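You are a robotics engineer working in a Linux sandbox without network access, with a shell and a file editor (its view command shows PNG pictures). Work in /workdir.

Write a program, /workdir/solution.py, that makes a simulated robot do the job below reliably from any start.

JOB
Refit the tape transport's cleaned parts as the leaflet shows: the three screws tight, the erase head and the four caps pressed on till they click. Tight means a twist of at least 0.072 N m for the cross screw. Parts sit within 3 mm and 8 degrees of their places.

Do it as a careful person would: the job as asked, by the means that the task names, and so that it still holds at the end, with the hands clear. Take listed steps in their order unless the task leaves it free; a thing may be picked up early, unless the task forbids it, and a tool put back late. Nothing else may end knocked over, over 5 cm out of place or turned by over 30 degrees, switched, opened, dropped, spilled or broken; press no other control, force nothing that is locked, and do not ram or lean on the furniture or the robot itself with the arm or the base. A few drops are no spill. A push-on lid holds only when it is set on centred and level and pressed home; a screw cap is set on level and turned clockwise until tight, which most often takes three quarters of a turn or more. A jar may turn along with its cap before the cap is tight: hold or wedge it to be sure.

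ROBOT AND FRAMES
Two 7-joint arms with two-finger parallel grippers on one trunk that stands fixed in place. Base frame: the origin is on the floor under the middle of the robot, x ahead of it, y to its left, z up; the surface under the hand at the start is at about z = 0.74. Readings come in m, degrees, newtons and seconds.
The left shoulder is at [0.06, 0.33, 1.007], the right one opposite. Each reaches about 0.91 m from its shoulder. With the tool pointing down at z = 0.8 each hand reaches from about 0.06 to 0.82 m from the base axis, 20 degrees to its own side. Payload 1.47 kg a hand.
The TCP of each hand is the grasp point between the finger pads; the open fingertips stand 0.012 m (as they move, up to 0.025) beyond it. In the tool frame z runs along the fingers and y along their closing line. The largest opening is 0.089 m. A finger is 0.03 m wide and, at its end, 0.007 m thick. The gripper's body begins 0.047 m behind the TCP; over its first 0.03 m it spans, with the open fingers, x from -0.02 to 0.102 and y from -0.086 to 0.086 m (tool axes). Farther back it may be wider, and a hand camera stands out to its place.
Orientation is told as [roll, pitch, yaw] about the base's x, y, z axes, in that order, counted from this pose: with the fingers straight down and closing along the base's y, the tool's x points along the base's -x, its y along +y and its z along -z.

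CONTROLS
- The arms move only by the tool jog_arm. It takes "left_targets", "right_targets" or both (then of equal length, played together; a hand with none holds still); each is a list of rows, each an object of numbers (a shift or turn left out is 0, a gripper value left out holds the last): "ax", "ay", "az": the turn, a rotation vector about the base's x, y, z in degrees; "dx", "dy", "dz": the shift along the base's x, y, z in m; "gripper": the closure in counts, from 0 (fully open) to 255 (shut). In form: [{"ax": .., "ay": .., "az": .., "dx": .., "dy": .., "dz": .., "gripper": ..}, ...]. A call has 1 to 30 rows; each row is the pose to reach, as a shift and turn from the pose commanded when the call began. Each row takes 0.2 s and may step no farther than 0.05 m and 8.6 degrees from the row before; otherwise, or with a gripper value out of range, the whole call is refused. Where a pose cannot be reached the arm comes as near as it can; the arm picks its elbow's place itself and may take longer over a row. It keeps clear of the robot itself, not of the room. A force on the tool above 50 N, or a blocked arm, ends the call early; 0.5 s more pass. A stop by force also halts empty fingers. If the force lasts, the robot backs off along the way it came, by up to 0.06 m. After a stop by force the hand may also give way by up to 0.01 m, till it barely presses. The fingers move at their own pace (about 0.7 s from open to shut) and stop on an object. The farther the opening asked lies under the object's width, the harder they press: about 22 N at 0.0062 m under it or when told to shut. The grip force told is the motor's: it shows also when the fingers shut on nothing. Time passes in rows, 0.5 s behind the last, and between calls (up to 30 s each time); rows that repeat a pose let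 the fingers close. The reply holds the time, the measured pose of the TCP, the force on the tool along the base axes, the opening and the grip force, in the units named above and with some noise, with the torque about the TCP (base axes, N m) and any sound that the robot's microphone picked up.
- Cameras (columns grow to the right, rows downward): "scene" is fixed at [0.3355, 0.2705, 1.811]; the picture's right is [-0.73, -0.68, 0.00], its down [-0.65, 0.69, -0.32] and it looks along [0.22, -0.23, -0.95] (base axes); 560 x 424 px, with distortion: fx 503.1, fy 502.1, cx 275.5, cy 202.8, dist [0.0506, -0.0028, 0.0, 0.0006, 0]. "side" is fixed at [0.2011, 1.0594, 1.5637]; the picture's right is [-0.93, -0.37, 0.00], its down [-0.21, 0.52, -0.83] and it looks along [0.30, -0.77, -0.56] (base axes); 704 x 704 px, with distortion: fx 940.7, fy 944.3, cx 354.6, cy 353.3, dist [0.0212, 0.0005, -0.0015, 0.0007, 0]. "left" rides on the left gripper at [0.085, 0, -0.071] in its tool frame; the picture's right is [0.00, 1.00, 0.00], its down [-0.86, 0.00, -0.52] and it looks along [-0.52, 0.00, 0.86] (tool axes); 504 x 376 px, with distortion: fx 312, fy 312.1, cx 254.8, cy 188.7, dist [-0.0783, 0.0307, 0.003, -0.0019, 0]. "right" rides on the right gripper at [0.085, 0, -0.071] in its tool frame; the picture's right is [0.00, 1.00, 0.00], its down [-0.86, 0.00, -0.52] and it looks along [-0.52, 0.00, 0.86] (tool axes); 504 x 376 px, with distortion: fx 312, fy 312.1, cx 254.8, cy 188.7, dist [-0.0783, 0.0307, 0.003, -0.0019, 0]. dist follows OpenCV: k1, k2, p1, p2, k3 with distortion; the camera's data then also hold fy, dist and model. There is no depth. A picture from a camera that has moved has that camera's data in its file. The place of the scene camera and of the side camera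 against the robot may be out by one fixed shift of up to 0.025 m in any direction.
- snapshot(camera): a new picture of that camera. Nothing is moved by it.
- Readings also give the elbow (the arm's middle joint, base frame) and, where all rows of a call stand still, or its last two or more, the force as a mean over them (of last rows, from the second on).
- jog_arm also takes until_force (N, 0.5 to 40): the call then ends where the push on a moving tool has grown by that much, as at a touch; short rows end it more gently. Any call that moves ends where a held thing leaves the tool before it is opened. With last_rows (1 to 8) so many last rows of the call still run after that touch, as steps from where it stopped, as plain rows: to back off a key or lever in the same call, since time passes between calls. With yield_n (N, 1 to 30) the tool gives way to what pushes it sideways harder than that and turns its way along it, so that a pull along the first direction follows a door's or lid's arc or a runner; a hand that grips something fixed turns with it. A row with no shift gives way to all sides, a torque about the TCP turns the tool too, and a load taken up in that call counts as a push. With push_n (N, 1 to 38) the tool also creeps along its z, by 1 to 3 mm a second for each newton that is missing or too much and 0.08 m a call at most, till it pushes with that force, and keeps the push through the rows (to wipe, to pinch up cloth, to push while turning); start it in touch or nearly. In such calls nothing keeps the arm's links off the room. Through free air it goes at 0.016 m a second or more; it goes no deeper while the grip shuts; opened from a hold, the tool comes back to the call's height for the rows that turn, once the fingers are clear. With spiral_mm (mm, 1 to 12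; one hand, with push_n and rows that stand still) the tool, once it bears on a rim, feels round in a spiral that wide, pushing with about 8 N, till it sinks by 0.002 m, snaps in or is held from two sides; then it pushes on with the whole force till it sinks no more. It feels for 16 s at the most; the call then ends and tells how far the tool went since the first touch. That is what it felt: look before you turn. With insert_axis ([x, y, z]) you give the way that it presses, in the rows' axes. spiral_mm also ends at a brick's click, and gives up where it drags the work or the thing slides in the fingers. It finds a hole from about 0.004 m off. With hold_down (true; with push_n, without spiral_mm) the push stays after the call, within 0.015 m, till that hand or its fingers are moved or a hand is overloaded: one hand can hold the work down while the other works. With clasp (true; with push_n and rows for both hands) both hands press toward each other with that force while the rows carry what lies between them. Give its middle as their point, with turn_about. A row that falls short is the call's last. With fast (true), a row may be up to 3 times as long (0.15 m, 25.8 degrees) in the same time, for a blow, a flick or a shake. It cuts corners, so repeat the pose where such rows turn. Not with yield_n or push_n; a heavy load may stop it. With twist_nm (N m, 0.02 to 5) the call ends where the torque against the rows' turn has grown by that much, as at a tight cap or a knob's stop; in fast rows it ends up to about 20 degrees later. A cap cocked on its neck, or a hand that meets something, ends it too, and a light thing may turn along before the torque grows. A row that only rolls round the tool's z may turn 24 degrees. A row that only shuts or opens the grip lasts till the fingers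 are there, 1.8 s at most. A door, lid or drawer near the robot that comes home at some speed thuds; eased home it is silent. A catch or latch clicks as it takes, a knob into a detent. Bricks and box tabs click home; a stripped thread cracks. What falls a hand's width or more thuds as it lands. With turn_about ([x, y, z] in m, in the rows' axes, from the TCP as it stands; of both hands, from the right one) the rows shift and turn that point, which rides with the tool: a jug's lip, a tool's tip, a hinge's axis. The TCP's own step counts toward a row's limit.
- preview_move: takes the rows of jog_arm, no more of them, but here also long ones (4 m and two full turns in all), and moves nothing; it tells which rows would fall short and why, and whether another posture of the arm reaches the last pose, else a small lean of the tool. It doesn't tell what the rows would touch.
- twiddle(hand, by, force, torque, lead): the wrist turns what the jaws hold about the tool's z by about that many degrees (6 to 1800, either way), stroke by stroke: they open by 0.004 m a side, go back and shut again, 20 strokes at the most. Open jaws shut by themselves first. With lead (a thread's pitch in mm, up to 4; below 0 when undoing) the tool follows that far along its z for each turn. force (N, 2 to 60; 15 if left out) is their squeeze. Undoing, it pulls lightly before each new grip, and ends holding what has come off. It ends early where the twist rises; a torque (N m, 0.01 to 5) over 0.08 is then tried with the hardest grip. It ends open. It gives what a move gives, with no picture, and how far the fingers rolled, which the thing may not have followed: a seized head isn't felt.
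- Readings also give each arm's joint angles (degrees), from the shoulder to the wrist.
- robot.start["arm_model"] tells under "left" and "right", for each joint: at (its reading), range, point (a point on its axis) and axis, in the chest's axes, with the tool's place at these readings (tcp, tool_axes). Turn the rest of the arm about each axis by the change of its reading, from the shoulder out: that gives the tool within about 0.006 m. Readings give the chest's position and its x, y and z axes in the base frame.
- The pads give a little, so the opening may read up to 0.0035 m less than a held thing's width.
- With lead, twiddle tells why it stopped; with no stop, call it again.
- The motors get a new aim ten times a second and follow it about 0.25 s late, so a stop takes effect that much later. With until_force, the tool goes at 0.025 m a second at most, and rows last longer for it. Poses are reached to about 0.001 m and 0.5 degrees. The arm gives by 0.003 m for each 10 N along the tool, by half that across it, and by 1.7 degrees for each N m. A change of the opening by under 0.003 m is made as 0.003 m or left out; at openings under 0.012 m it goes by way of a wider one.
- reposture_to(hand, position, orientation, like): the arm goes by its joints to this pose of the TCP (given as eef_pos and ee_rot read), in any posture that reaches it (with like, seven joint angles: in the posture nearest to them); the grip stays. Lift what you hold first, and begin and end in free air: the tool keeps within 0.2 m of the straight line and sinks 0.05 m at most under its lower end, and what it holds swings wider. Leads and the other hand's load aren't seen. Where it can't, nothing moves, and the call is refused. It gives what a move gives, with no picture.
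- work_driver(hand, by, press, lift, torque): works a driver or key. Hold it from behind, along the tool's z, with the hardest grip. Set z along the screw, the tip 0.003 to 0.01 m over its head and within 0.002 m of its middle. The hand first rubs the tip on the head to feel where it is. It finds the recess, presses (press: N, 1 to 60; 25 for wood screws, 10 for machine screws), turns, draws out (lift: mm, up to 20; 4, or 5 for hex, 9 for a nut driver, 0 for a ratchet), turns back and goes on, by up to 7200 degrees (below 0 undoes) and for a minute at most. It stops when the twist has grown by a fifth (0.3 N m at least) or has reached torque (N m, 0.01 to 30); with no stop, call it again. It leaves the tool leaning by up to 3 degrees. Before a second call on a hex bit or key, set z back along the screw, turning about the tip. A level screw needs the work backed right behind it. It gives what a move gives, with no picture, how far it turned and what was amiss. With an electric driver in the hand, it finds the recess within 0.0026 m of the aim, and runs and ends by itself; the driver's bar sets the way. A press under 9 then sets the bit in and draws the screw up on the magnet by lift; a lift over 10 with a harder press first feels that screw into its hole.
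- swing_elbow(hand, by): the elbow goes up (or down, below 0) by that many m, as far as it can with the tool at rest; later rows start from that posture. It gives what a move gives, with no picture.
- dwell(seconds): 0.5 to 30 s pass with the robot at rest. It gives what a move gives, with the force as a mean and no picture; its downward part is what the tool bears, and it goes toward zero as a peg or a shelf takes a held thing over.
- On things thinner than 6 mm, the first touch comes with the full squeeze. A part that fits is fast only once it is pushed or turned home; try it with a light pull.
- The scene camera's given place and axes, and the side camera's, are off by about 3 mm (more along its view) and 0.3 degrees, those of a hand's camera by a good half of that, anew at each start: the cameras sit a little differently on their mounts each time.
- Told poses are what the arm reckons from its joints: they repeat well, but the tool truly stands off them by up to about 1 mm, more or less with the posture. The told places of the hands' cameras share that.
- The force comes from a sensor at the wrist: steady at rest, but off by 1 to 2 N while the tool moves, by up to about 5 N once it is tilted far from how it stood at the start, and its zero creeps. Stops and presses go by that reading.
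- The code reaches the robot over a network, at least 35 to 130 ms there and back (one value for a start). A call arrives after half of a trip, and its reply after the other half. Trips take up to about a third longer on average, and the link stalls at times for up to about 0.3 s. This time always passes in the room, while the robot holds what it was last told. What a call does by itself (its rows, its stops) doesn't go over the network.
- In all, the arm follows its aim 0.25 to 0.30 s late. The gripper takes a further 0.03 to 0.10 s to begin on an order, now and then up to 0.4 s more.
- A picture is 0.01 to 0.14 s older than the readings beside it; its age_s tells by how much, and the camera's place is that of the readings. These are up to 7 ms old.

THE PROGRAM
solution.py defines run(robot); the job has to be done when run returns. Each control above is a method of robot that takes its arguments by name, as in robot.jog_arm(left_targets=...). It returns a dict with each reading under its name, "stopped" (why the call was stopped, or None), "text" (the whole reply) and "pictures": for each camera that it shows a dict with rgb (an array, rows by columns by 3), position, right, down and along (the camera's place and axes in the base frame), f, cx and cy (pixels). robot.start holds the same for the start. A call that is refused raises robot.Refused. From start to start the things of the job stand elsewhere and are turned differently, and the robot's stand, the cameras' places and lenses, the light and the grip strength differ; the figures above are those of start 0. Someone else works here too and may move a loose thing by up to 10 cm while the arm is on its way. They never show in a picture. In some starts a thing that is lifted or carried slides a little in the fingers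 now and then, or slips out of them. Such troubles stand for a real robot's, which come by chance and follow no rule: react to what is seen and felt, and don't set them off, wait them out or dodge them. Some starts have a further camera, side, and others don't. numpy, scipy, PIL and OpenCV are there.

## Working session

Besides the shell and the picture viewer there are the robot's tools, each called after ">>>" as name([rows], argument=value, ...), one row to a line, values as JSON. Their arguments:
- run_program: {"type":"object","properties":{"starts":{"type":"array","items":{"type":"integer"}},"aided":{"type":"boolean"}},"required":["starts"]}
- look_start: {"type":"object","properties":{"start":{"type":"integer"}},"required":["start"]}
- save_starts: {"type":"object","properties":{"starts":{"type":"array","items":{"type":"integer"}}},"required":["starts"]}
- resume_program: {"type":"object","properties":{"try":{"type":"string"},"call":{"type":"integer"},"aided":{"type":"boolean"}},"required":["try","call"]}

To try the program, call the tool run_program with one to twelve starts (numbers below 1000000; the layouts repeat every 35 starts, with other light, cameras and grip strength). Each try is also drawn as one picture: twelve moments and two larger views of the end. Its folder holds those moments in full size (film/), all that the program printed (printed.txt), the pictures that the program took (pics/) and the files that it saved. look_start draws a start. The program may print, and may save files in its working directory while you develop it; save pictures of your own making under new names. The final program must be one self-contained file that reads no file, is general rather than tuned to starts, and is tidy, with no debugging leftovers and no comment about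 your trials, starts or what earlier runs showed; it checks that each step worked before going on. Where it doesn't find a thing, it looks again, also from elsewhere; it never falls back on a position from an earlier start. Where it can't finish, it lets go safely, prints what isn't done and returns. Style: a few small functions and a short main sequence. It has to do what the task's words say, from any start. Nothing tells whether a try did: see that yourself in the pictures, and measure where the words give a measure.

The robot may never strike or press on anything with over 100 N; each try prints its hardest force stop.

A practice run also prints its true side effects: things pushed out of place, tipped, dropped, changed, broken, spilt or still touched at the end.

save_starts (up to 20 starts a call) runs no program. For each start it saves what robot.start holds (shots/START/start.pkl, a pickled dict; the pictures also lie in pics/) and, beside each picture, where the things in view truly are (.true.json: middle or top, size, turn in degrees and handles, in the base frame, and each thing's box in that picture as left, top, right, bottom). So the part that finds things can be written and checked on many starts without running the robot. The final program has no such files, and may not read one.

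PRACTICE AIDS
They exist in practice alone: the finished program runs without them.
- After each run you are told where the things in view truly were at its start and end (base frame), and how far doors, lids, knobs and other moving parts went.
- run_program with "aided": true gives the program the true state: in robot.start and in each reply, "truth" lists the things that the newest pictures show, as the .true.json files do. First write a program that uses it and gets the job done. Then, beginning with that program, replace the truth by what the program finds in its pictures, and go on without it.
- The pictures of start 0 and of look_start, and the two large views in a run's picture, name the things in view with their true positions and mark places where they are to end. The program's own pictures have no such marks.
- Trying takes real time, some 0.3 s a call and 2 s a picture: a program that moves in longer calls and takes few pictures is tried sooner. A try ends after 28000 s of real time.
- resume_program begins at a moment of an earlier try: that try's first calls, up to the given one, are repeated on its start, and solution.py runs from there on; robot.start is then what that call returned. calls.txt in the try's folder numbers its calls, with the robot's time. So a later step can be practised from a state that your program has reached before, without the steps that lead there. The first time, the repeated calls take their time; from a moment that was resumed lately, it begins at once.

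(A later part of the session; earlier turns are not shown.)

```bash
cd /workdir; cat src/20_view.py src/22_colour.py src/25_kinds.py
```

```text
# ---------------------------------------------------------------- seeing

class View:
    """A picture, the place of its camera, and what stands in the camera's way as (shape, pose)."""

    def __init__(self, picture, pose, screens=()):
        self.pose = pose
        self.lens = np.array([[picture["f"], 0, picture["cx"]], [0, picture["fy"], picture["cy"]], [0, 0, 1]])
        self.dist = np.array(picture["dist"], float)
        self.image = cv2.GaussianBlur(picture["rgb"].astype(np.float32), (0, 0), 0.6)
        self.screens = list(screens)

    @property
    def eye(self):
        return self.pose[:3, 3]

    def project(self, points):
        x, y, depth = np.tensordot(self.pose[:3, :3].T, points - self.eye, (1, -1))
        x, y = (np.clip(part / np.maximum(depth, 1e-3), -1.5, 1.5) for part in (x, y))
        k1, k2, p1, p2 = self.dist[:4]
        r2 = x * x + y * y
        gain = 1 + k1 * r2 + k2 * r2 * r2 + 2 * p1 * y + 2 * p2 * x
        (fx, _, cx), (_, fy, cy) = self.lens[:2]
        return np.stack([(x * gain + p2 * r2) * fx + cx, (y * gain + p1 * r2) * fy + cy], -1)

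    def on_plane(self, pixels, height):
        """Where the rays through pixels meet a level plane."""
        flat = cv2.undistortPoints(np.reshape(pixels, (-1, 1, 2)).astype(float), self.lens, self.dist)[:, 0]
        rays = np.c_[flat, np.ones(len(flat))] @ self.pose[:3, :3].T
        return self.eye + rays * (height - self.eye[2]) / np.minimum(rays[:, 2:], -1e-3)

    def edges_of(self, shape, pose):
        """Indices of a shape's edge points that are in sight."""
        index = shape.edges_seen(apply(inverse(pose), self.eye))
        return index[self.shows(apply(pose, shape.edge_points[index]))]

    def shows(self, points, border=3):
        """Which points lie in the picture and behind none of the screens."""
        pixels = self.project(points)
        free = ((pixels > border) & (pixels < np.array(self.image.shape[1::-1]) - 1 - border)).all(1)
        for shape, pose in self.screens:
            if free.any():
                back = inverse(pose)
                free[free] = ~shape.hides(apply(back, self.eye), apply(back, points[free]))
        return free


def sample(image, pixels):
    pixels = pixels.astype(np.float32)
    return cv2.remap(image, pixels[..., 0], pixels[..., 1], cv2.INTER_LINEAR, borderMode=cv2.BORDER_REPLICATE)


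def match_edges(view, shape, pose, index, spread):
    """For some edge points: the normal in the picture, the pixels to the likeliest edge, and its strength."""
    pixels = view.project(apply(pose, shape.edge_points[index]))
    way = unit(view.project(apply(pose, shape.edge_points[index] + MM * shape.edge_ways[index])) - pixels)
    normal = way[:, ::-1] * [1, -1]
    steps = np.arange(-np.ceil(2.5 * spread) - 1, np.ceil(2.5 * spread) + 1.1, 0.5)
    line = pixels[:, None] + steps[:, None] * normal[:, None]
    colours = sum(sample(view.image, line + side * way[:, None]) for side in (-0.7, 0, 0.7)) / 3
    change = np.sqrt(dot(*[colours[:, 2:] - colours[:, :-2]] * 2))
    before, here, after, steps = change[:, :-2], change[:, 1:-1], change[:, 2:], steps[2:-2]
    strength = here / (here + 4 + colours[:, 2:-2] @ np.full(3, 0.04))
    merit = strength ** 2 * ((here >= before) & (here >= after)) * np.exp(-0.5 * (steps / spread) ** 2)
    best = np.arange(len(index)), merit.argmax(1)
    refined = 0.25 * (after - before)[best] / np.maximum((2 * here - before - after)[best], 1e-3)
    return normal, steps[best[1]] + np.clip(refined, -0.25, 0.25), strength[best] * (merit[best] > 0)


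def fit(shape, pose, views, slack, spreads=(4, 3, 2, 1.5, 1, 1)):
    """Moves a shape till its edges lie on those in the views; slack is the 6 x 6 leeway of the first guess.

    Gives the pose and, for each edge point in sight, how well it agrees, from 0 to 1."""
    start = pose = pose @ shift(shape.middle)
    home, stiffness = shift(-shape.middle), np.linalg.inv(slack @ slack.T)
    for turn_number, spread in enumerate(spreads):
        if turn_number % 3 == 0:
            sights = [(view, index) for view in views if len(index := view.edges_of(shape, pose @ home)) >= 8]
        if not sights:
            return start @ home, np.zeros(1)
        rows, gaps, strengths = [], [], []
        for view, index in sights:
            normal, gap, strength = match_edges(view, shape, pose @ home, index, spread)
            points = shape.edge_points[index] - shape.middle
            nudged = view.project(np.array([apply(moved(pose, 1e-5 * step), points) for step in np.eye(7, 6)]))
            rows.append(((nudged[:6] - nudged[6]) * normal).sum(2).T / 1e-5)
            gaps.append(gap)
            strengths.append(strength)
        rows, gaps, strengths = np.vstack(rows), np.concatenate(gaps), np.concatenate(strengths)
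        step, pull = np.zeros(6), stiffness @ difference(pose, start)
        for _ in range(4):
            weights = strengths ** 2 / (1 + ((gaps - rows @ step) / (0.5 * spread)) ** 2) / spread ** 2
            step = np.linalg.solve((rows.T * weights) @ rows + stiffness, (rows.T * weights) @ gaps + pull)
        pose = moved(pose, step)
    return pose @ home, strengths * np.exp(-0.5 * ((gaps - rows @ step) / 0.7) ** 2)


def best_fit(shape, guesses, views, slack, spreads=(3, 2, 1.5, 1, 1), favour=1.1):
    """The best of the fits from several guesses, with some favour for the first."""
    results = [fit(shape, guess, views, slack, spreads) for guess in guesses]
    return max(results, key=lambda result: result[1].sum() * (favour if result is results[0] else 1))


def around(pose, millimetres, axes=(X, Y)):
    """A pose, and the same shifted both ways along each axis."""
    return [pose] + [shift(sign * millimetres * MM * axis) @ pose for axis in axes for sign in (1, -1)]


def leeway(millimetres, degrees, axes=np.eye(3), lever=np.zeros(3)):
    """The slack of fit(): how far a guess may be off along and about given axes, which lie a lever from its middle."""
    sizes = np.r_[np.ones(3) * millimetres * MM, np.radians(np.ones(3) * degrees)]
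    return np.block([[axes[:3, :3], np.cross(axes[:3, :3].T, lever).T], [np.zeros((3, 3)), axes[:3, :3]]]) * sizes


# Log red/green, log blue/green and log green, each against the mat in the same light: mean and spread.
WOOD = np.array([0.39, -0.205, 0.38])
SHADE, SHADOW = np.array([0.02, -0.12, -0.8]), np.array([0.02, -0.1, -0.35])
TINTS = {WHITE: ((0.20, 0.08, 0.78), (0.05, 0.055, 0.25)), BLACK: ((0.20, 0.08, -0.25), (0.06, 0.09, 0.25)),
         STEEL: ((0.19, 0.03, 0.10), (0.06, 0.085, 0.45)), SILVER: ((0.14, 0.20, 0.85), (0.04, 0.06, 0.30)),
         BRASS: ((0.36, -0.66, 0.60), (0.07, 0.20, 0.35)), RED: ((0.93, -0.08, -0.16), (0.12, 0.07, 0.25)),
         BLUE: ((-0.25, 0.51, 0.30), (0.12, 0.10, 0.25)), GREEN: ((-0.08, -0.08, 0.15), (0.10, 0.12, 0.20)),
         ORANGE: ((0.74, -0.36, 0.22), (0.11, 0.22, 0.25)), PLATE: ((0.19, 0.00, 0.65), (0.025, 0.035, 0.35)),
         NAVY: ((-0.45, 0.60, -0.95), (0.20, 0.18, 0.35))}


def tints(view):
    """Each pixel's colour against that of the mat, with the camera's cast and soft shadows taken out."""
    logs = np.log(view.image + 8)
    tint = np.dstack([logs[..., 0] - logs[..., 1] + 0.11, logs[..., 2] - logs[..., 1] + 0.28, logs[..., 1]])
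    for tolerance in (0.14, 0.07):
        rest = tint - (tint[..., :1] > WOOD[0] / 2) * WOOD
        bare = (np.linalg.norm(rest[..., :2], axis=2) < tolerance) & (view.image[..., 1] > 35)
        if bare.any():
            tint[..., :2] -= np.median(rest[bare][::7, :2], axis=0)
    level = np.median(rest[bare][::7, 2]) if bare.any() else 4.4
    light, share = (cv2.GaussianBlur(np.float32(bare * value), (0, 0), 9) for value in (rest[..., 2] - level, 1))
    tint[..., 2] -= level + light / (share + 0.03)
    return tint


def likelihood(tint, mean, spread):
    away = (tint - np.float32(mean)) / np.float32(spread)
    return -0.5 * dot(away, away) - np.float32(np.log(np.prod(spread)))


def colour_odds(view, off_mat, on_plate):
    """For each colour, lit and then shaded, a picture of the log odds that a pixel shows it and not the bare ground."""
    tint, square = tints(view), np.ones((7, 7), np.uint8)
    blend = np.clip(tint[..., :2] @ WOOD[:2] / (WOOD[:2] @ WOOD[:2]), cv2.erode(off_mat, square), cv2.dilate(off_mat, square))
    bare = np.where(on_plate[..., None], TINTS[PLATE][0], blend[..., None] * WOOD)
    ground = np.logaddexp(likelihood(tint, bare, (0.032, 0.035, 0.2)), likelihood(tint, bare + SHADOW, (0.04, 0.07, 0.3)))
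    ground = np.logaddexp(ground, likelihood(tint, bare + 2.5 * SHADOW, (0.13, 0.13, 0.5)) - 1.5)
    mirrored = {STEEL: np.float32(blend[..., None] * WOOD * 0.3)}
    odds = [likelihood(tint - mirrored.get(colour, 0), mean + shaded * SHADE, np.multiply(spread, 1 + 0.4 * shaded))
            for colour, (mean, spread) in TINTS.items() for shaded in (0, 1)]
    odds = np.clip(np.array(odds) - np.maximum(ground, np.max(odds, axis=0) - 4), -2, 3).astype(np.float32)
    lit, shaded = odds[::2], odds[1::2]
    return np.concatenate([np.maximum(lit, shaded - 1.5), np.maximum(shaded, lit - 1.5)])


# ---------------------------------------------------------------- the parts and how they can be held

UPRIGHT, UPSIDE_DOWN, ON_SIDE, ON_FACE = np.eye(4), turn(X, 180), turn(Y, 90), turn(X, 90)
PAD_SPOTS = [(0, 11), (0, 7), (0, 4), (0, 2)] + [(side * x, depth) for side in (-1, 1) for x, depth in ((7, 5), (12, 3.9))]


class Kind:
    """A sort of part: the ways it may lie or lean, the turns that leave it the same, and its holds.

    A hold is the pose of the spot between the pads, with y along their closing line, and the width there in mm."""

    def __init__(self, name, shape, count, holds, rests=(UPRIGHT,), leans=(), fold=24, reversible=False):
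        self.name, self.shape, self.count, self.holds = name, shape, count, holds
        self.rests, self.leans, self.fold = list(rests), list(leans), fold
        flips = [UPRIGHT, shift(shape.middle) @ turn(Y, 180) @ shift(-shape.middle)][:1 + reversible]
        self.turns = np.array([turn(Z, 360 * i / fold) @ flip for i in range(fold) for flip in flips])

    def yaws(self, rest, step):
        """The different directions in which it can lie in a given way."""
        return [0] if self.fold > 2 and abs(rest[2, 2]) > 0.9 else range(0, 360, step)

    def levelled(self, pose):
        """The same pose of a round part, with its y axis level."""
        return pose @ turn(Z, np.degrees(np.arctan2(pose[2, 1], pose[2, 0]))) if self.fold > 2 else pose

    def grips(self):
        """Poses of the part in the tool's frame, with the width and a cost for each."""
        rows = []
        for rank, (hold, width) in enumerate(self.holds):
            jaws, body = fingers(width * MM + 0.002), palm(width * MM)
            pitches = [0] if abs(hold[2, 1]) > 0.9 else np.arange(0, 360, 7.5)
            for pitch, (x, depth) in itertools.product(pitches, PAD_SPOTS):
                grip = at(x, 0, fingertip(width * MM) / MM - depth) @ turn(Y, pitch) @ inverse(hold)
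                points, tips = apply(grip, self.shape.edge_points[::3]), apply(inverse(grip), jaws.feet)
                gap = min(jaws.distance(points).min(), self.shape.distance(tips).min())
                if gap > 0.3 * MM and body.distance(points).min() > 0:
                    end_on = dot(unit(grip[:3, 3] - CAMERA[:3, 3]), grip[:3, 2]) ** 8
                    rows.append((grip, width * MM, abs(x) / 20 + 3 / depth + 2 * end_on + rank / 2 / len(self.holds)))
        return [np.array(column) for column in zip(*rows)]


def endwise(length):
    return at(0, 0, length / 2) @ ON_FACE, length


def crosswise(spot, *widths):
    """Holds across a block, each way round."""
    return [(spot @ turn(Z, 90 * i), widths[i % 2]) for i in range(4)]


TRANSPORT = Kind("chassis", CHASSIS, 1, [], fold=1)
SCREWDRIVER = Kind("screwdriver", DRIVER, 1, [], [turn(Y, 86.9)], fold=1)
HEAD_DRUM = Kind("head drum", DRUM, 1, [(at(0, 0, 6) @ turn(Z, yaw), 57.5) for yaw in range(0, 180, 15)], fold=2)
TAKE_UP_REEL = Kind("take-up reel", reel(WHITE), 1, [(at(0, 0, 17), 19.1)])
SUPPLY_REEL = Kind("supply reel", reel(BLACK), 1, [(at(0, 0, 17), 19.1)])
AUDIO_HEAD = Kind("audio head", AUDIO, 1, crosswise(at(-3, 0, 25), 15.5, 17), [UPRIGHT, ON_FACE, inverse(ON_FACE)], fold=1)
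IDLER_WHEEL = Kind("idler wheel", IDLER, 1, [(at(0, 0, 7), 32)], reversible=True)
THRUST_WASHER = Kind("thrust washer", WASHER, 2, [(at(0, 0, 1), 22), (at(0, 0, 2.4), 22)])
ERASE_HEAD = Kind("erase head", ERASE, 1, crosswise(at(0, 0, 23), 13.6, 17.6)[:2],
                  [ON_FACE, ON_SIDE, UPSIDE_DOWN, UPRIGHT], fold=2)
RETAINING_CAP = Kind("retaining cap", CAP, 4, [(at(0, 0, 7), 13.7), (at(0, 0, 5), 13.7), endwise(11)],
                     [UPRIGHT, UPSIDE_DOWN, ON_SIDE])
PINCH_ROLLER = Kind("pinch roller", PINCH, 1, [(at(0, 0, 13), 20.9), endwise(20)], [UPRIGHT, ON_SIDE], reversible=True)
GUIDE_ROLLER = Kind("guide roller", GUIDE, 3, [(at(0, 0, 12), 16), (at(0, 0, 19), 16), endwise(22)],
                    [UPRIGHT, ON_SIDE], reversible=True)
CROSS_SCREW = Kind("screw", SCREW, 3, [(at(0, 0, 17.7), 8.4), (at(0, 0, 4), 4.2), endwise(19.3)],
                   [turn(Y, 82.5)], [turn(Y, 130)])
LOOSE_KINDS = [SCREWDRIVER, HEAD_DRUM, TAKE_UP_REEL, SUPPLY_REEL, AUDIO_HEAD, IDLER_WHEEL, THRUST_WASHER, ERASE_HEAD,
               RETAINING_CAP, PINCH_ROLLER, GUIDE_ROLLER, CROSS_SCREW]


class Thing:
    """One part and where it was last seen."""

    def __init__(self, kind, pose, merit=0.0):
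        self.kind, self.shape, self.pose, self.merit = kind, kind.shape, pose, merit

    @property
    def middle(self):
        return apply(self.pose, self.shape.middle)


class Seat:
    """A part's place on the chassis.

    It first meets its post or hole `entry` mm higher, is felt in with `force` N and let go `drop` mm early;
    `base` is the seat of the part through which it goes."""

    def __init__(self, name, kind, pose, entry, force=7, drop=0, clicks=False, base=None):
        self.name, self.kind, self.pose, self.entry = name, kind, pose, entry
        self.force, self.drop, self.clicks, self.base = force, drop, clicks, base


def on_post(name, kind, post_name, height, **options):
    x, y, top, _ = POSTS[post_name]
    return Seat(name, kind, at(x, y, height), top + 1.5 - height, **options)


DRUM_SEAT = Seat("head drum", HEAD_DRUM, at(-20, 42, 16), 16.3)
AUDIO_SEAT = Seat("audio head", AUDIO_HEAD, at(48, 58, 6), 7)
SCREW_SEATS = [Seat(name, CROSS_SCREW, at(*place), 12, force=2.5, drop=3.5, base=base) for name, place, base in (
    ("audio head's screw", (64, 58, 5.9), AUDIO_SEAT), ("left drum screw", (-38, 42, 15.9), DRUM_SEAT),
    ("right drum screw", (-2, 42, 15.9), DRUM_SEAT))]
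LATER_SEATS = [Seat("erase head", ERASE_HEAD, at(-95, 56, 0), 10, clicks=True),
               *(on_post(name, GUIDE_ROLLER, name, 0.55) for name in POSTS if "guide" in name),
               *(on_post(f"{name} washer", THRUST_WASHER, name, 0.55, force=4, drop=2.5) for name in ("supply", "take-up")),
               on_post("supply reel", SUPPLY_REEL, "supply", 2.55), on_post("take-up reel", TAKE_UP_REEL, "take-up", 2.55),
               on_post("pinch roller", PINCH_ROLLER, "pinch", 0.55), on_post("idler wheel", IDLER_WHEEL, "idler", 0.55),
               *(on_post(f"{name} cap", RETAINING_CAP, name, POSTS[name][2] - 7.5, clicks=True)
                 for name in ("supply", "idler", "take-up", "pinch"))]
```

```bash
cd /workdir; cat src/27_bench.py src/30_arm.py
```

```text
# ---------------------------------------------------------------- the bench

TABLE_TOP, MAT_TOP, PLATE_TOP = 0.74, 0.7479, 0.7795


class Relief:
    """The heights of all that stands on the table, on a 1 mm grid."""
    CORNER, SIZE = np.array([0.15, -0.95]), (1000, 1800)

    def __init__(self, heights):
        self.heights = heights

    def cells(self, points):
        return np.clip(np.rint((points[..., :2] - self.CORNER) / MM).astype(np.int32), 0, np.array(self.SIZE, np.int32) - 1)

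    def under(self, points):
        cells = self.cells(points)
        return self.heights[cells[..., 0], cells[..., 1]]

    def clearance(self, points):
        """How far the lowest of the points stays above it."""
        return (points[..., 2] - self.under(points)).min(-1)

    def widened(self, radius):
        disc = cv2.getStructuringElement(cv2.MORPH_ELLIPSE if abs(radius) < 10 else cv2.MORPH_RECT, (2 * abs(radius) + 1,) * 2)
        return Relief((cv2.dilate if radius > 0 else cv2.erode)(self.heights, disc))

    def plus(self, items):
        """The relief with more (shape, pose) standing on it."""
        heights = self.heights.copy()
        faces = [corners for shape, pose in items for solid in placed(pose, shape.solids) for corners, _ in solid]
        for corners in faces:
            normal = unit(np.cross(corners[1] - corners[0], corners[2] - corners[1]))
            if normal[2] > 0.1:
                cells = self.cells(corners)
                low, high = cells.min(0), cells.max(0) + 1
                inside = cv2.fillConvexPoly(np.zeros(high - low, np.uint8), (cells - low)[:, ::-1].copy(), 1)
                x, y = np.ogrid[low[0]:high[0], low[1]:high[1]]
                face = (normal @ corners[0] - normal[:2] @ self.CORNER - (normal[0] * x + normal[1] * y) * MM) / normal[2]
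                patch = heights[low[0]:high[0], low[1]:high[1]]
                np.maximum(patch, inside * np.minimum(face, corners[:, 2].max()), out=patch)
        return Relief(heights)


def ground_grid(step, height):
    """Points all over the table, at one height."""
    return np.stack(np.broadcast_arrays(*np.ogrid[0.22:0.96:step, -0.76:0.68:step], height), -1)


def find_mat(views):
    grid = ground_grid(0.004, MAT_TOP)
    votes = np.zeros(grid.shape[:2], np.float32)
    for view in views:
        green = sample(tints(view), view.project(grid))[..., 0] < 0.1
        votes += view.shows(grid.reshape(-1, 3)).reshape(votes.shape) * np.where(green, 1, -1)
    cover = cv2.blur(votes, (215, 70), borderType=cv2.BORDER_CONSTANT)
    if cover.max() < 0.05:
        raise Trouble("the mat is not in sight")
    return fit_mat(shift(grid.reshape(-1, 3)[cover.argmax()]), views)


def fit_mat(guess, views):
    return fit(MAT, guess, views, leeway((8, 8, 0.05), (0.01, 0.01, 1)), (8, 5, 3, 2, 1.5, 1))[0]


class Bench:
    """What is known of the table: the mat and its holders, the chassis, the loose parts and the fitted ones."""

    def __init__(self, mat, arms=()):
        self.mat, self.arms, self.chassis, self.loose, self.fitted = mat, arms, None, [], {}
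        self.hints, self.chance = {}, np.random.default_rng(0)
        table = Relief(np.full(Relief.SIZE, TABLE_TOP, np.float32))
        self.bare = table.plus([(MAT, mat), (HOLDERS, mat), (SURROUNDINGS, mat)])

    def assembly(self):
        """The chassis and the parts fitted to it, as (shape, pose)."""
        if self.chassis is None:
            return []
        return [(CHASSIS, self.chassis)] + [(part.shape, self.chassis @ part.pose) for part in self.fitted.values()]

    def home(self, seat):
        """Where a part belongs."""
        if seat.base:
            return self.chassis @ self.fitted[seat.base].pose @ inverse(seat.base.pose) @ seat.pose
        return self.chassis @ seat.pose

    def missing(self, kind):
        return kind.count - sum(part.kind is kind for part in [*self.loose, *self.fitted.values()])

    def others(self, but=None):
        return [(thing.shape, thing.pose) for thing in self.loose if thing is not but]

    def relief(self, but=None):
        return self.bare.plus(self.assembly() + self.others(but))

    def evidence(self, view):
        """The colour odds of a view, blanked where it shows the hand, known things or no table."""
        size = view.image.shape[:2]
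        pixels = np.indices(size).reshape(2, -1)[::-1].T
        floor = view.on_plane(pixels, TABLE_TOP)
        back = inverse(self.mat)
        blank = (apply(back, floor)[:, 0] < -0.41) | SURROUNDINGS.hides(apply(back, view.eye), apply(back, floor))
        on_plate, covers = np.zeros_like(blank), [(HOLDERS.solids, self.mat)]
        if self.chassis is not None:
            for height in np.linspace(MAT_TOP, PLATE_TOP, 4):
                point = view.eye + (floor - view.eye) * (height - view.eye[2]) / (TABLE_TOP - view.eye[2])
                beyond = (abs(apply(inverse(self.chassis), point)[:, :2]) - [0.12, 0.085]).max(1)
                blank |= beyond < 0.002
            on_plate = beyond < -0.002
            covers += [(CHASSIS.solids[2:], self.chassis)] + [(shape.solids, pose) for shape, pose in self.assembly()[1:]]
        off_mat = np.uint8(~MAT.hides(apply(back, view.eye), apply(back, floor) - 0.001 * Z))
        odds = colour_odds(view, off_mat.reshape(size), on_plate.reshape(size)) * (on_plate | ~blank).reshape(size)
        for solids, pose in covers + [(shape.solids, pose) for shape, pose in view.screens]:
            blank_out(odds, view, solids, pose)
        return odds


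def blank_out(odds, view, solids, pose):
    cover = np.zeros(odds.shape[1:], np.uint8)
    for solid in solids:
        corners = apply(pose, np.vstack([solid[0][0], solid[1][0]]))
        if ((corners - view.eye) @ view.pose[:3, 2]).min() > 0.04:
            cv2.fillConvexPoly(cover, cv2.convexHull(np.int32(np.rint(view.project(corners)))), 1)
    odds[:, cv2.dilate(cover, np.ones((5, 5), np.uint8)) > 0] = 0


# ---------------------------------------------------------------- finding things

def colour_merit(shape, poses, seen, most=2000):
    """For each pose, the log odds of the shape's colours summed over its skin in mm2, and the area in sight."""
    every = 1 + len(shape.skin_points) // most
    points, sizes = apply(poses, shape.skin_points[::every]), every * shape.skin_sizes[::every]
    normals = shape.skin_normals[::every] @ poses[:, :3, :3].transpose(0, 2, 1)
    colours = shape.skin_colours[::every] - 1 + len(TINTS) * (normals[..., 2] < 0.5)
    merit, area = 0, 1e-6
    for view, odds in seen:
        column, row = np.moveaxis(np.rint(view.project(points)).astype(int), -1, 0)
        inside = (column >= 0) & (column < odds.shape[2]) & (row >= 0) & (row < odds.shape[1])
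        values = odds[colours, row * inside, column * inside] * inside
        facing = 1.5 * sizes * np.maximum(dot(normals, unit(view.eye - points)), 0) ** 2 * (values != 0)
        merit, area = merit + (facing * values).sum(1), area + facing.sum(1)
    return merit, area


def laid(shape, rest, places, ground):
    """Poses of a shape that rests on the ground at places given as x, y, yaw and two tilts."""
    poses = np.tile(np.eye(4), (len(places), 1, 1))
    poses[:, :3, :3] = Rotation.from_euler("zxy", places[:, 2:], degrees=True).as_matrix() @ rest[:3, :3]
    poses[:, :2, 3] = places[:, :2] - (poses[:, :3, :3] @ shape.middle)[:, :2]
    poses[:, 2, 3] = -ground.clearance(apply(poses, shape.feet))
    return poses


def settle(shape, rest, spot, yaw, seen, ground, uneven):
    """The place near a spot where a shape lies low and best suits the colours seen."""
    chance = np.random.default_rng(0)
    spread = np.array([0.004 + shape.radius / 4] * 2 + [30] + [20 * uneven] * 2)
    places = np.array([[*spot[:2], yaw, 0, 0]] * 12)
    for _ in range(8 + 4 * uneven):
        places = np.vstack([places, np.repeat(places, 6, 0) + chance.normal(size=(72, 5)) * spread])
        poses = laid(shape, rest, places, ground)
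        merit, area = colour_merit(shape, poses, seen, 280)
        unrest = np.hypot(*places[:, 3:].T) / 400 + apply(poses, shape.middle)[:, 2] / 0.02
        order = np.argsort(area.mean() * unrest - merit)[:12]
        places, spread = places[order], spread * (0.76 if uneven else 0.68)
    return places[:1] if merit[order[0]] > 0.3 * area[order[0]] else None


def recognise(kind, spot, seen, ground):
    """The likeliest way in which a part lies near a spot, or None if it is not there."""
    shape, big, best = kind.shape, bool(kind.shape.radius > 0.05), None
    seen = [pair for pair in seen if pair[0].shows(spot[None], -10 - 100 * big)[0]]
    seen = sorted(seen, key=lambda pair: np.linalg.norm(pair[0].eye - spot))[:3 + 3 * big]
    if not seen:
        return None
    nearby = spot + np.random.default_rng(0).uniform(-1, 1, (300, 3)) * shape.radius
    uneven = bool(not big and np.ptp(ground.under(nearby)) > 0.002)
    for rest, yaw in ((rest, yaw) for rest in kind.rests + kind.leans * uneven for yaw in kind.yaws(rest, 90)):
        place = settle(shape, rest, spot, yaw, seen, ground, uneven)
        for tilted in range(0 if place is None else 1 + uneven):
            pose = laid(shape, rest, place * [1, 1, 1, tilted, tilted], ground)[0]
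            slack = leeway((2, 2, 1.5), 8) if tilted else leeway((3, 3, 0.2), (0.1, 0.1, 10))
            pose, agreement = best_fit(shape, around(pose, 5) if big else [pose], [view for view, _ in seen], slack,
                                       (6, 4, 4) * big + (3, 2, 1.5, 1, 1))
            merit, area = (value[0] for value in colour_merit(shape, pose[None], seen))
            total = (merit + 6 * shape.gap / MM * (agreement - 0.25).sum()) / len(seen) * (0.93 if tilted else 1)
            if agreement.mean() > 0.24 and merit > 0.5 * area and total > (best.merit if best else 0.1 * shape.skin_sizes.sum()):
                best = Thing(kind, kind.levelled(pose), total)
                best.note = agreement.mean(), merit / area, not tilted  # dev
    return best


def hot_spots(kind, seen, ground, count):
    """Where the main colour of a part shows most."""
    shape, grid = kind.shape, ground_grid(0.002, 0.0)
    grid[..., 2] = np.minimum(ground.under(grid), PLATE_TOP) + (0.032 if kind is TRANSPORT else min(shape.radius / 2, 0.01))
    colour = np.bincount(shape.skin_colours - 1, shape.skin_sizes * np.maximum(shape.skin_normals @ kind.rests[0][2, :3], 0)).argmax()
    total, looks = np.zeros((2, *grid.shape[:2]), np.float32)
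    for view, odds in seen:
        columns, rows = np.float32(view.project(grid)).transpose(2, 0, 1)
        values = cv2.remap(odds[colour::len(TINTS)].max(0), columns, rows, cv2.INTER_NEAREST)
        total, looks = total + np.maximum(values, -1), looks + (values != 0)
    heat = cv2.GaussianBlur(total / np.maximum(looks, 1.5), (0, 0), min(shape.radius / 0.008, 8 + 20 * (kind is TRANSPORT)))
    for _ in range(count):
        spot = grid.reshape(-1, 3)[heat.argmax()]
        if heat.max() < 0.1:
            return
        heat[np.linalg.norm(grid[..., :2] - spot[:2], axis=2) < 1.1 * shape.radius] = 0
        yield spot


def find_all(wanted, seen, ground):
    """Finds parts of the wanted kinds, the plainest first, and blanks them out of what was seen."""
    def support(thing):
        return colour_merit(thing.shape, thing.pose[None], seen)[0][0]

    candidates = [recognise(kind, spot, seen, ground) for kind in dict.fromkeys(wanted)
                  for spot in hot_spots(kind, seen, ground, 2 * wanted.count(kind) + 1)]
    found = []
    for thing, first in [(thing, support(thing)) for thing in sorted(filter(None, candidates), key=lambda thing: -thing.merit)]:
        if sum(other.kind is thing.kind for other in found) < wanted.count(thing.kind) and support(thing) > 0.6 * first > 0:
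            found.append(thing)
            for view, odds in seen:
                blank_out(odds, view, thing.shape.solids, thing.pose)
    return found


def take_stock(bench, views):
    """Finds the chassis and all loose parts anew."""
    bench.chassis, bench.loose = None, []
    found = find_all([TRANSPORT], [(view, bench.evidence(view)) for view in views], bench.bare)
    if not found:
        raise Trouble("the chassis is not in sight")
    bench.chassis = found[0].pose
    seen, ground = [(view, bench.evidence(view)) for view in views], bench.relief().widened(-1)
    for kinds in (LOOSE_KINDS[:-1], LOOSE_KINDS, LOOSE_KINDS):
        bench.loose += find_all([kind for kind in kinds for _ in range(bench.missing(kind))], seen, ground)
    bench.hints = {kind: list(hot_spots(kind, seen, ground, 3 + bench.missing(kind))) for kind in LOOSE_KINDS if bench.missing(kind)}


# ---------------------------------------------------------------- arms

DOWN = turn(Y, 180)
FULL = 0.0888


def facing(yaw, tilt=0):
    """The tool pointing down with its camera toward a compass direction; a tilt turns the camera's side up."""
    return turn(Z, yaw + 180) @ turn(Y, tilt) @ DOWN


def swing(a, b, axis):
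    """Degrees from one direction to another about an axis."""
    return np.degrees(np.arctan2(dot(np.cross(a, b), axis), dot(a, b)))


def apart(a, b):
    """How far two poses differ: the shift, with the turn counted at 0.1 m from its axis."""
    return np.linalg.norm(difference(a, b) * [1, 1, 1, 0.1, 0.1, 0.1])


def between(start, goal, step=0.045):
    """Evenly spaced poses after the start, up to the goal."""
    way = difference(start, goal)
    count = int(np.ceil(max(np.linalg.norm(way[:3]) / step, np.degrees(np.linalg.norm(way[3:])) / 8, 1)))
    return [moved(start, way * (i + 1) / count) for i in range(count)]


def at_least(poses, height):
    """Poses lifted to a height, where they lie lower."""
    poses = poses.copy()
    poses[..., 2, 3] = np.maximum(poses[..., 2, 3], height)
    return poses


def row_of(numbers):
    return dict(zip(("dx", "dy", "dz", "ax", "ay", "az"), map(float, [*numbers[:3], *np.degrees(numbers[3:])])))


def body_points(opening):
    """Points all over the gripper's body, its camera and the wrist."""
    return np.vstack([points for shape in (palm(opening), WRIST) for points in (shape.edge_points, shape.skin_points)])


class Arm:
    """One arm with its hand and camera. What it holds is a Thing with a pose in the tool's frame."""

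    def __init__(self, robot, side):
        self.robot, self.side, self.reply = robot, side, robot.start
        self.sign = 1 if side == "left" else -1
        shoulder = robot.start["arm_model"][side]["point"][0]
        self.shoulder = robot.start["chest position"] + np.dot(shoulder, robot.start["chest axes"])
        self.parking = at(550, 450 * self.sign, 1030) @ facing(0)
        self.aim, self.mount, self.clicks = self.pose, CAMERA, 0
        self.bench = self.other = self.held = None

    def read(self, name):
        return np.array(self.reply[f"{self.side}_{name}"])

    @property
    def pose(self):
        roll, pitch, yaw = self.read("ee_rot")
        return shift(self.read("eef_pos")) @ turn(Z, yaw) @ turn(Y, pitch) @ turn(X, roll) @ DOWN

    @property
    def width(self):
        return round(float(self.read("width")), 4)

    def bearing(self, point):
        return swing(X, (point - self.shoulder) * [1, 1, 0], Z)

    def joints(self, poses):
        """Joint angles that give tool poses with the elbow straight up, and how far the arm is stretched."""
        upper, lower, z = 0.2977, 0.3512, poses[..., :3, 2]
        hub = poses[..., :3, 3] - 0.2468 * z - self.shoulder
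        forearm = unit(hub * [1, 1, 0])
        for _ in range(8):
            lever = unit(forearm - z * dot(forearm, z)[..., None])
            wrist = hub - 0.076 * lever
            out, span = unit(wrist * [1, 1, 0]), np.linalg.norm(wrist, axis=-1)
            slope, excess = np.arccos(wrist[..., 2] / span), (upper ** 2 - lower ** 2) / span
            lift = slope - np.arccos(np.clip((span + excess) / (2 * upper), -1, 1)) - 0.1773
            dip = slope + np.arccos(np.clip((span - excess) / (2 * lower), -1, 1)) + 0.2225
            forearm = out * np.sin(dip)[..., None] + Z * np.cos(dip)[..., None]
        angles = [swing(X, out, Z), np.degrees(lift), 0 * lift, np.degrees(dip - lift),
                  swing(np.cross(Z, out), np.cross(lever, z), forearm), angle(forearm, z), swing(lever, poses[..., :3, 0], z)]
        return np.stack(angles, -1) * np.where(np.arange(7) % 2, 1, -self.sign), span

    def effort(self, poses, margin=0):
        """A cost for each tool pose; endless at full stretch, by the other arm, or with a straight or wound-up wrist."""
        angles, span = self.joints(poses)
        _, _, _, _, twist, bend, roll = np.moveaxis(abs(angles), -1, 0)
        side = np.minimum(self.sign * poses[..., 1, 3], self.sign * (poses[..., 1, 3] - 0.25 * poses[..., 1, 2]))
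        possible = ((span < 0.645 - 0.005 * margin) & (span > 0.25) & (twist < 140 - 30 * margin) & (bend > 12 + 6 * margin)
                    & (roll < 170 - 10 * margin) & (side > 0.02 * margin - 0.25))
        return np.where(possible, (span / 0.645) ** 20 + (twist / 90) ** 2 + (20 / (bend + 1)) ** 2 + (roll / 150) ** 2, np.inf)

    def call(self, control, **arguments):
        self.reply = getattr(self.robot, control)(**arguments)
        self.clicks += "click" in self.reply["text"]
        return self.reply["stopped"]

    def jog(self, poses, opening=None, **options):
        """Moves through poses; gives why it stopped early, if it did."""
        grip = {} if opening is None else {"gripper": int(round(np.clip(255 * (1 - opening / FULL), 0, 255)))}
        for batch in (poses[first:first + 30] for first in range(0, len(poses), 30)):
            rows = [row_of(difference(self.aim, pose)) | grip for pose in batch]
            stopped = self.call("jog_arm", **{f"{self.side}_targets": rows}, **options)
            if not options and not stopped and apart(self.pose, batch[-1]) > 0.012:
                stopped = "it fell short"
            if stopped:
                way = unit(difference(self.aim, batch[-1])[:3])
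                self.aim = shift(way * (way @ difference(self.aim, self.pose)[:3])) @ self.aim if options else self.pose
                return stopped
            self.aim = batch[-1]
        return None

    def move(self, poses, opening=None):
        if stopped := self.jog(poses, opening):
            raise Trouble(f"the {self.side} arm stopped: {stopped}")

    def go(self, goal, opening=None, step=0.02):
        """Goes straight through free air and comes to rest at the goal."""
        self.move(between(self.aim, goal, step) + [goal] * 2, opening)
        for waited in (False, True, True):
            if apart(self.pose, goal) > 0.002:
                self.aim = self.pose if waited else self.aim
                self.move(between(self.aim, goal) + [goal] * 2)

    def touch(self, goal, force, step=0.001):
        """Goes straight toward the goal till it meets that force; tells whether it did."""
        return bool(self.jog(between(self.aim, goal, step) + [goal], until_force=force))

    def grip(self, opening):
        self.move([self.aim] * 2, opening)

    def align(self, goal, point=np.zeros(3), tolerance=0.0004):
        """Comes down to a pose again and again, as each arrival errs anew, till a point on the tool is over its place."""
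        errors = []
        for _ in range(7):
            self.move(between(self.aim, raised(goal, 3), 0.01) + [goal] * 2)
            errors.append((apply(self.pose, point) - apply(goal, point)) * [1, 1, 0])
            if np.linalg.norm(errors[-1]) < tolerance:
                return
            if len(errors) % 2 == 0:
                self.aim = shift(0.6 * np.mean(errors[-2:], axis=0)) @ self.aim

    def sweep(self, start, goal, winding):
        """Poses from one to another that tilt and roll the tool evenly, with so many extra turns."""
        ends = []
        for pose in (start, goal):
            tilt, bearing = Rotation.align_vectors([pose[:3, 2]], [-Z])[0], self.bearing(pose[:3, 3])
            roll = (swing(X, tilt.inv().apply(pose[:3, 0]), Z) - bearing + 180) % 360 - 180
            ends.append(np.r_[pose[:3, 3], tilt.as_rotvec(degrees=True), bearing + roll + 360 * winding * len(ends)])
        way = ends[1] - ends[0]
        count = int(np.ceil(max(np.linalg.norm(way[:3]) / 0.045, (np.linalg.norm(way[3:6]) + abs(way[6])) / 8, 1)))
        return [shift(step[:3]) @ turn(step[3:6], 1) @ facing(step[6]) for step in np.linspace(*ends, count + 1)[1:]]

    def route(self, goal, opening):
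        """Poses that lead up, across and down to a goal, clear of all that stands on the table."""
        ground, points = self.bench.relief().widened(10), [fingers(opening).feet, body_points(opening)]
        points = np.vstack(points + ([apply(self.held.pose, self.held.shape.feet)] if self.held else []))
        for detour, level, winding in itertools.product((0, 1), np.arange(0.8, 1.1, 0.025), (0, 1, -1)):
            start, end = at_least(self.aim, level), at_least(goal, level)
            middle = shift([0.52, (start[1, 3] + end[1, 3]) / 2, max(level, 0.9)]) @ facing(0)
            across = self.sweep(start, middle, 0) + self.sweep(middle, end, winding) if detour else self.sweep(start, end, winding)
            poses = np.array([start] + across)
            smooth = abs(np.diff(self.joints(poses)[0], axis=0)).max() < 30 and np.isfinite(self.effort(poses[1:])).all()
            if smooth and ground.clearance(apply(poses, points)).min() > 0.012:
                up = between(self.aim, start, 0.03) + [start] if start[2, 3] > self.aim[2, 3] else []
                return up + across + [end] * bool(end[2, 3] > goal[2, 3])
        raise Trouble(f"the {self.side} arm has no free way")

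    def travel(self, goal, opening=None):
        """Goes to a pose anywhere over the table, once the other arm is out of the way."""
        if not self.other.held and goal is not self.parking:
            self.other.park()
        self.move(self.route(goal, max(self.width, opening or 0)), opening)
        self.go(goal, step=0.03)

    def park(self):
        if apart(self.aim, self.parking) > 0.02:
            self.travel(self.parking)
            if abs(self.read("joint angles")[2]) > 30:
                self.reposture(self.parking)

    def reposture(self, goal):
        """Goes to a pose by the joints, ending with the elbow straight up."""
        orientation = Rotation.from_matrix((goal @ DOWN)[:3, :3]).as_euler("xyz", degrees=True)
        stopped = self.call("reposture_to", hand=self.side, position=goal[:3, 3].tolist(),
                            orientation=orientation.tolist(), like=self.joints(goal)[0].tolist())
        self.aim = self.pose if stopped else goal

    def look(self):
        """A view through the hand's camera; the arm is to be at rest."""
        picture = self.robot.snapshot(camera=self.side)["pictures"][self.side]
        return View(picture, self.pose @ self.mount, [(fingers(self.width), self.pose), (palm(FULL), self.pose)])

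    def calibrate(self):
        """Measures how the camera sits on the hand, by the open fingers in its picture; gives that view."""
        view = self.look()
        view.screens, screens = [], view.screens
        steps = itertools.product((0, -2.5, 2.5), (0, -2.5, 2.5), (0, -3, 3, -6, 6))
        guesses = [shift(view.pose[:3, :3] @ step * MM) @ self.pose for step in steps]
        hand, agreement = best_fit(fingers(self.width), guesses, [view], leeway(3, 0.2), (4, 3, 2, 1.5, 1, 1, 1), 1)
        if agreement.mean() < 0.25:
            raise Trouble(f"the {self.side} camera does not show the fingers")
        self.mount = inverse(hand) @ view.pose
        view.pose, view.screens = self.pose @ self.mount, screens
        return view
```

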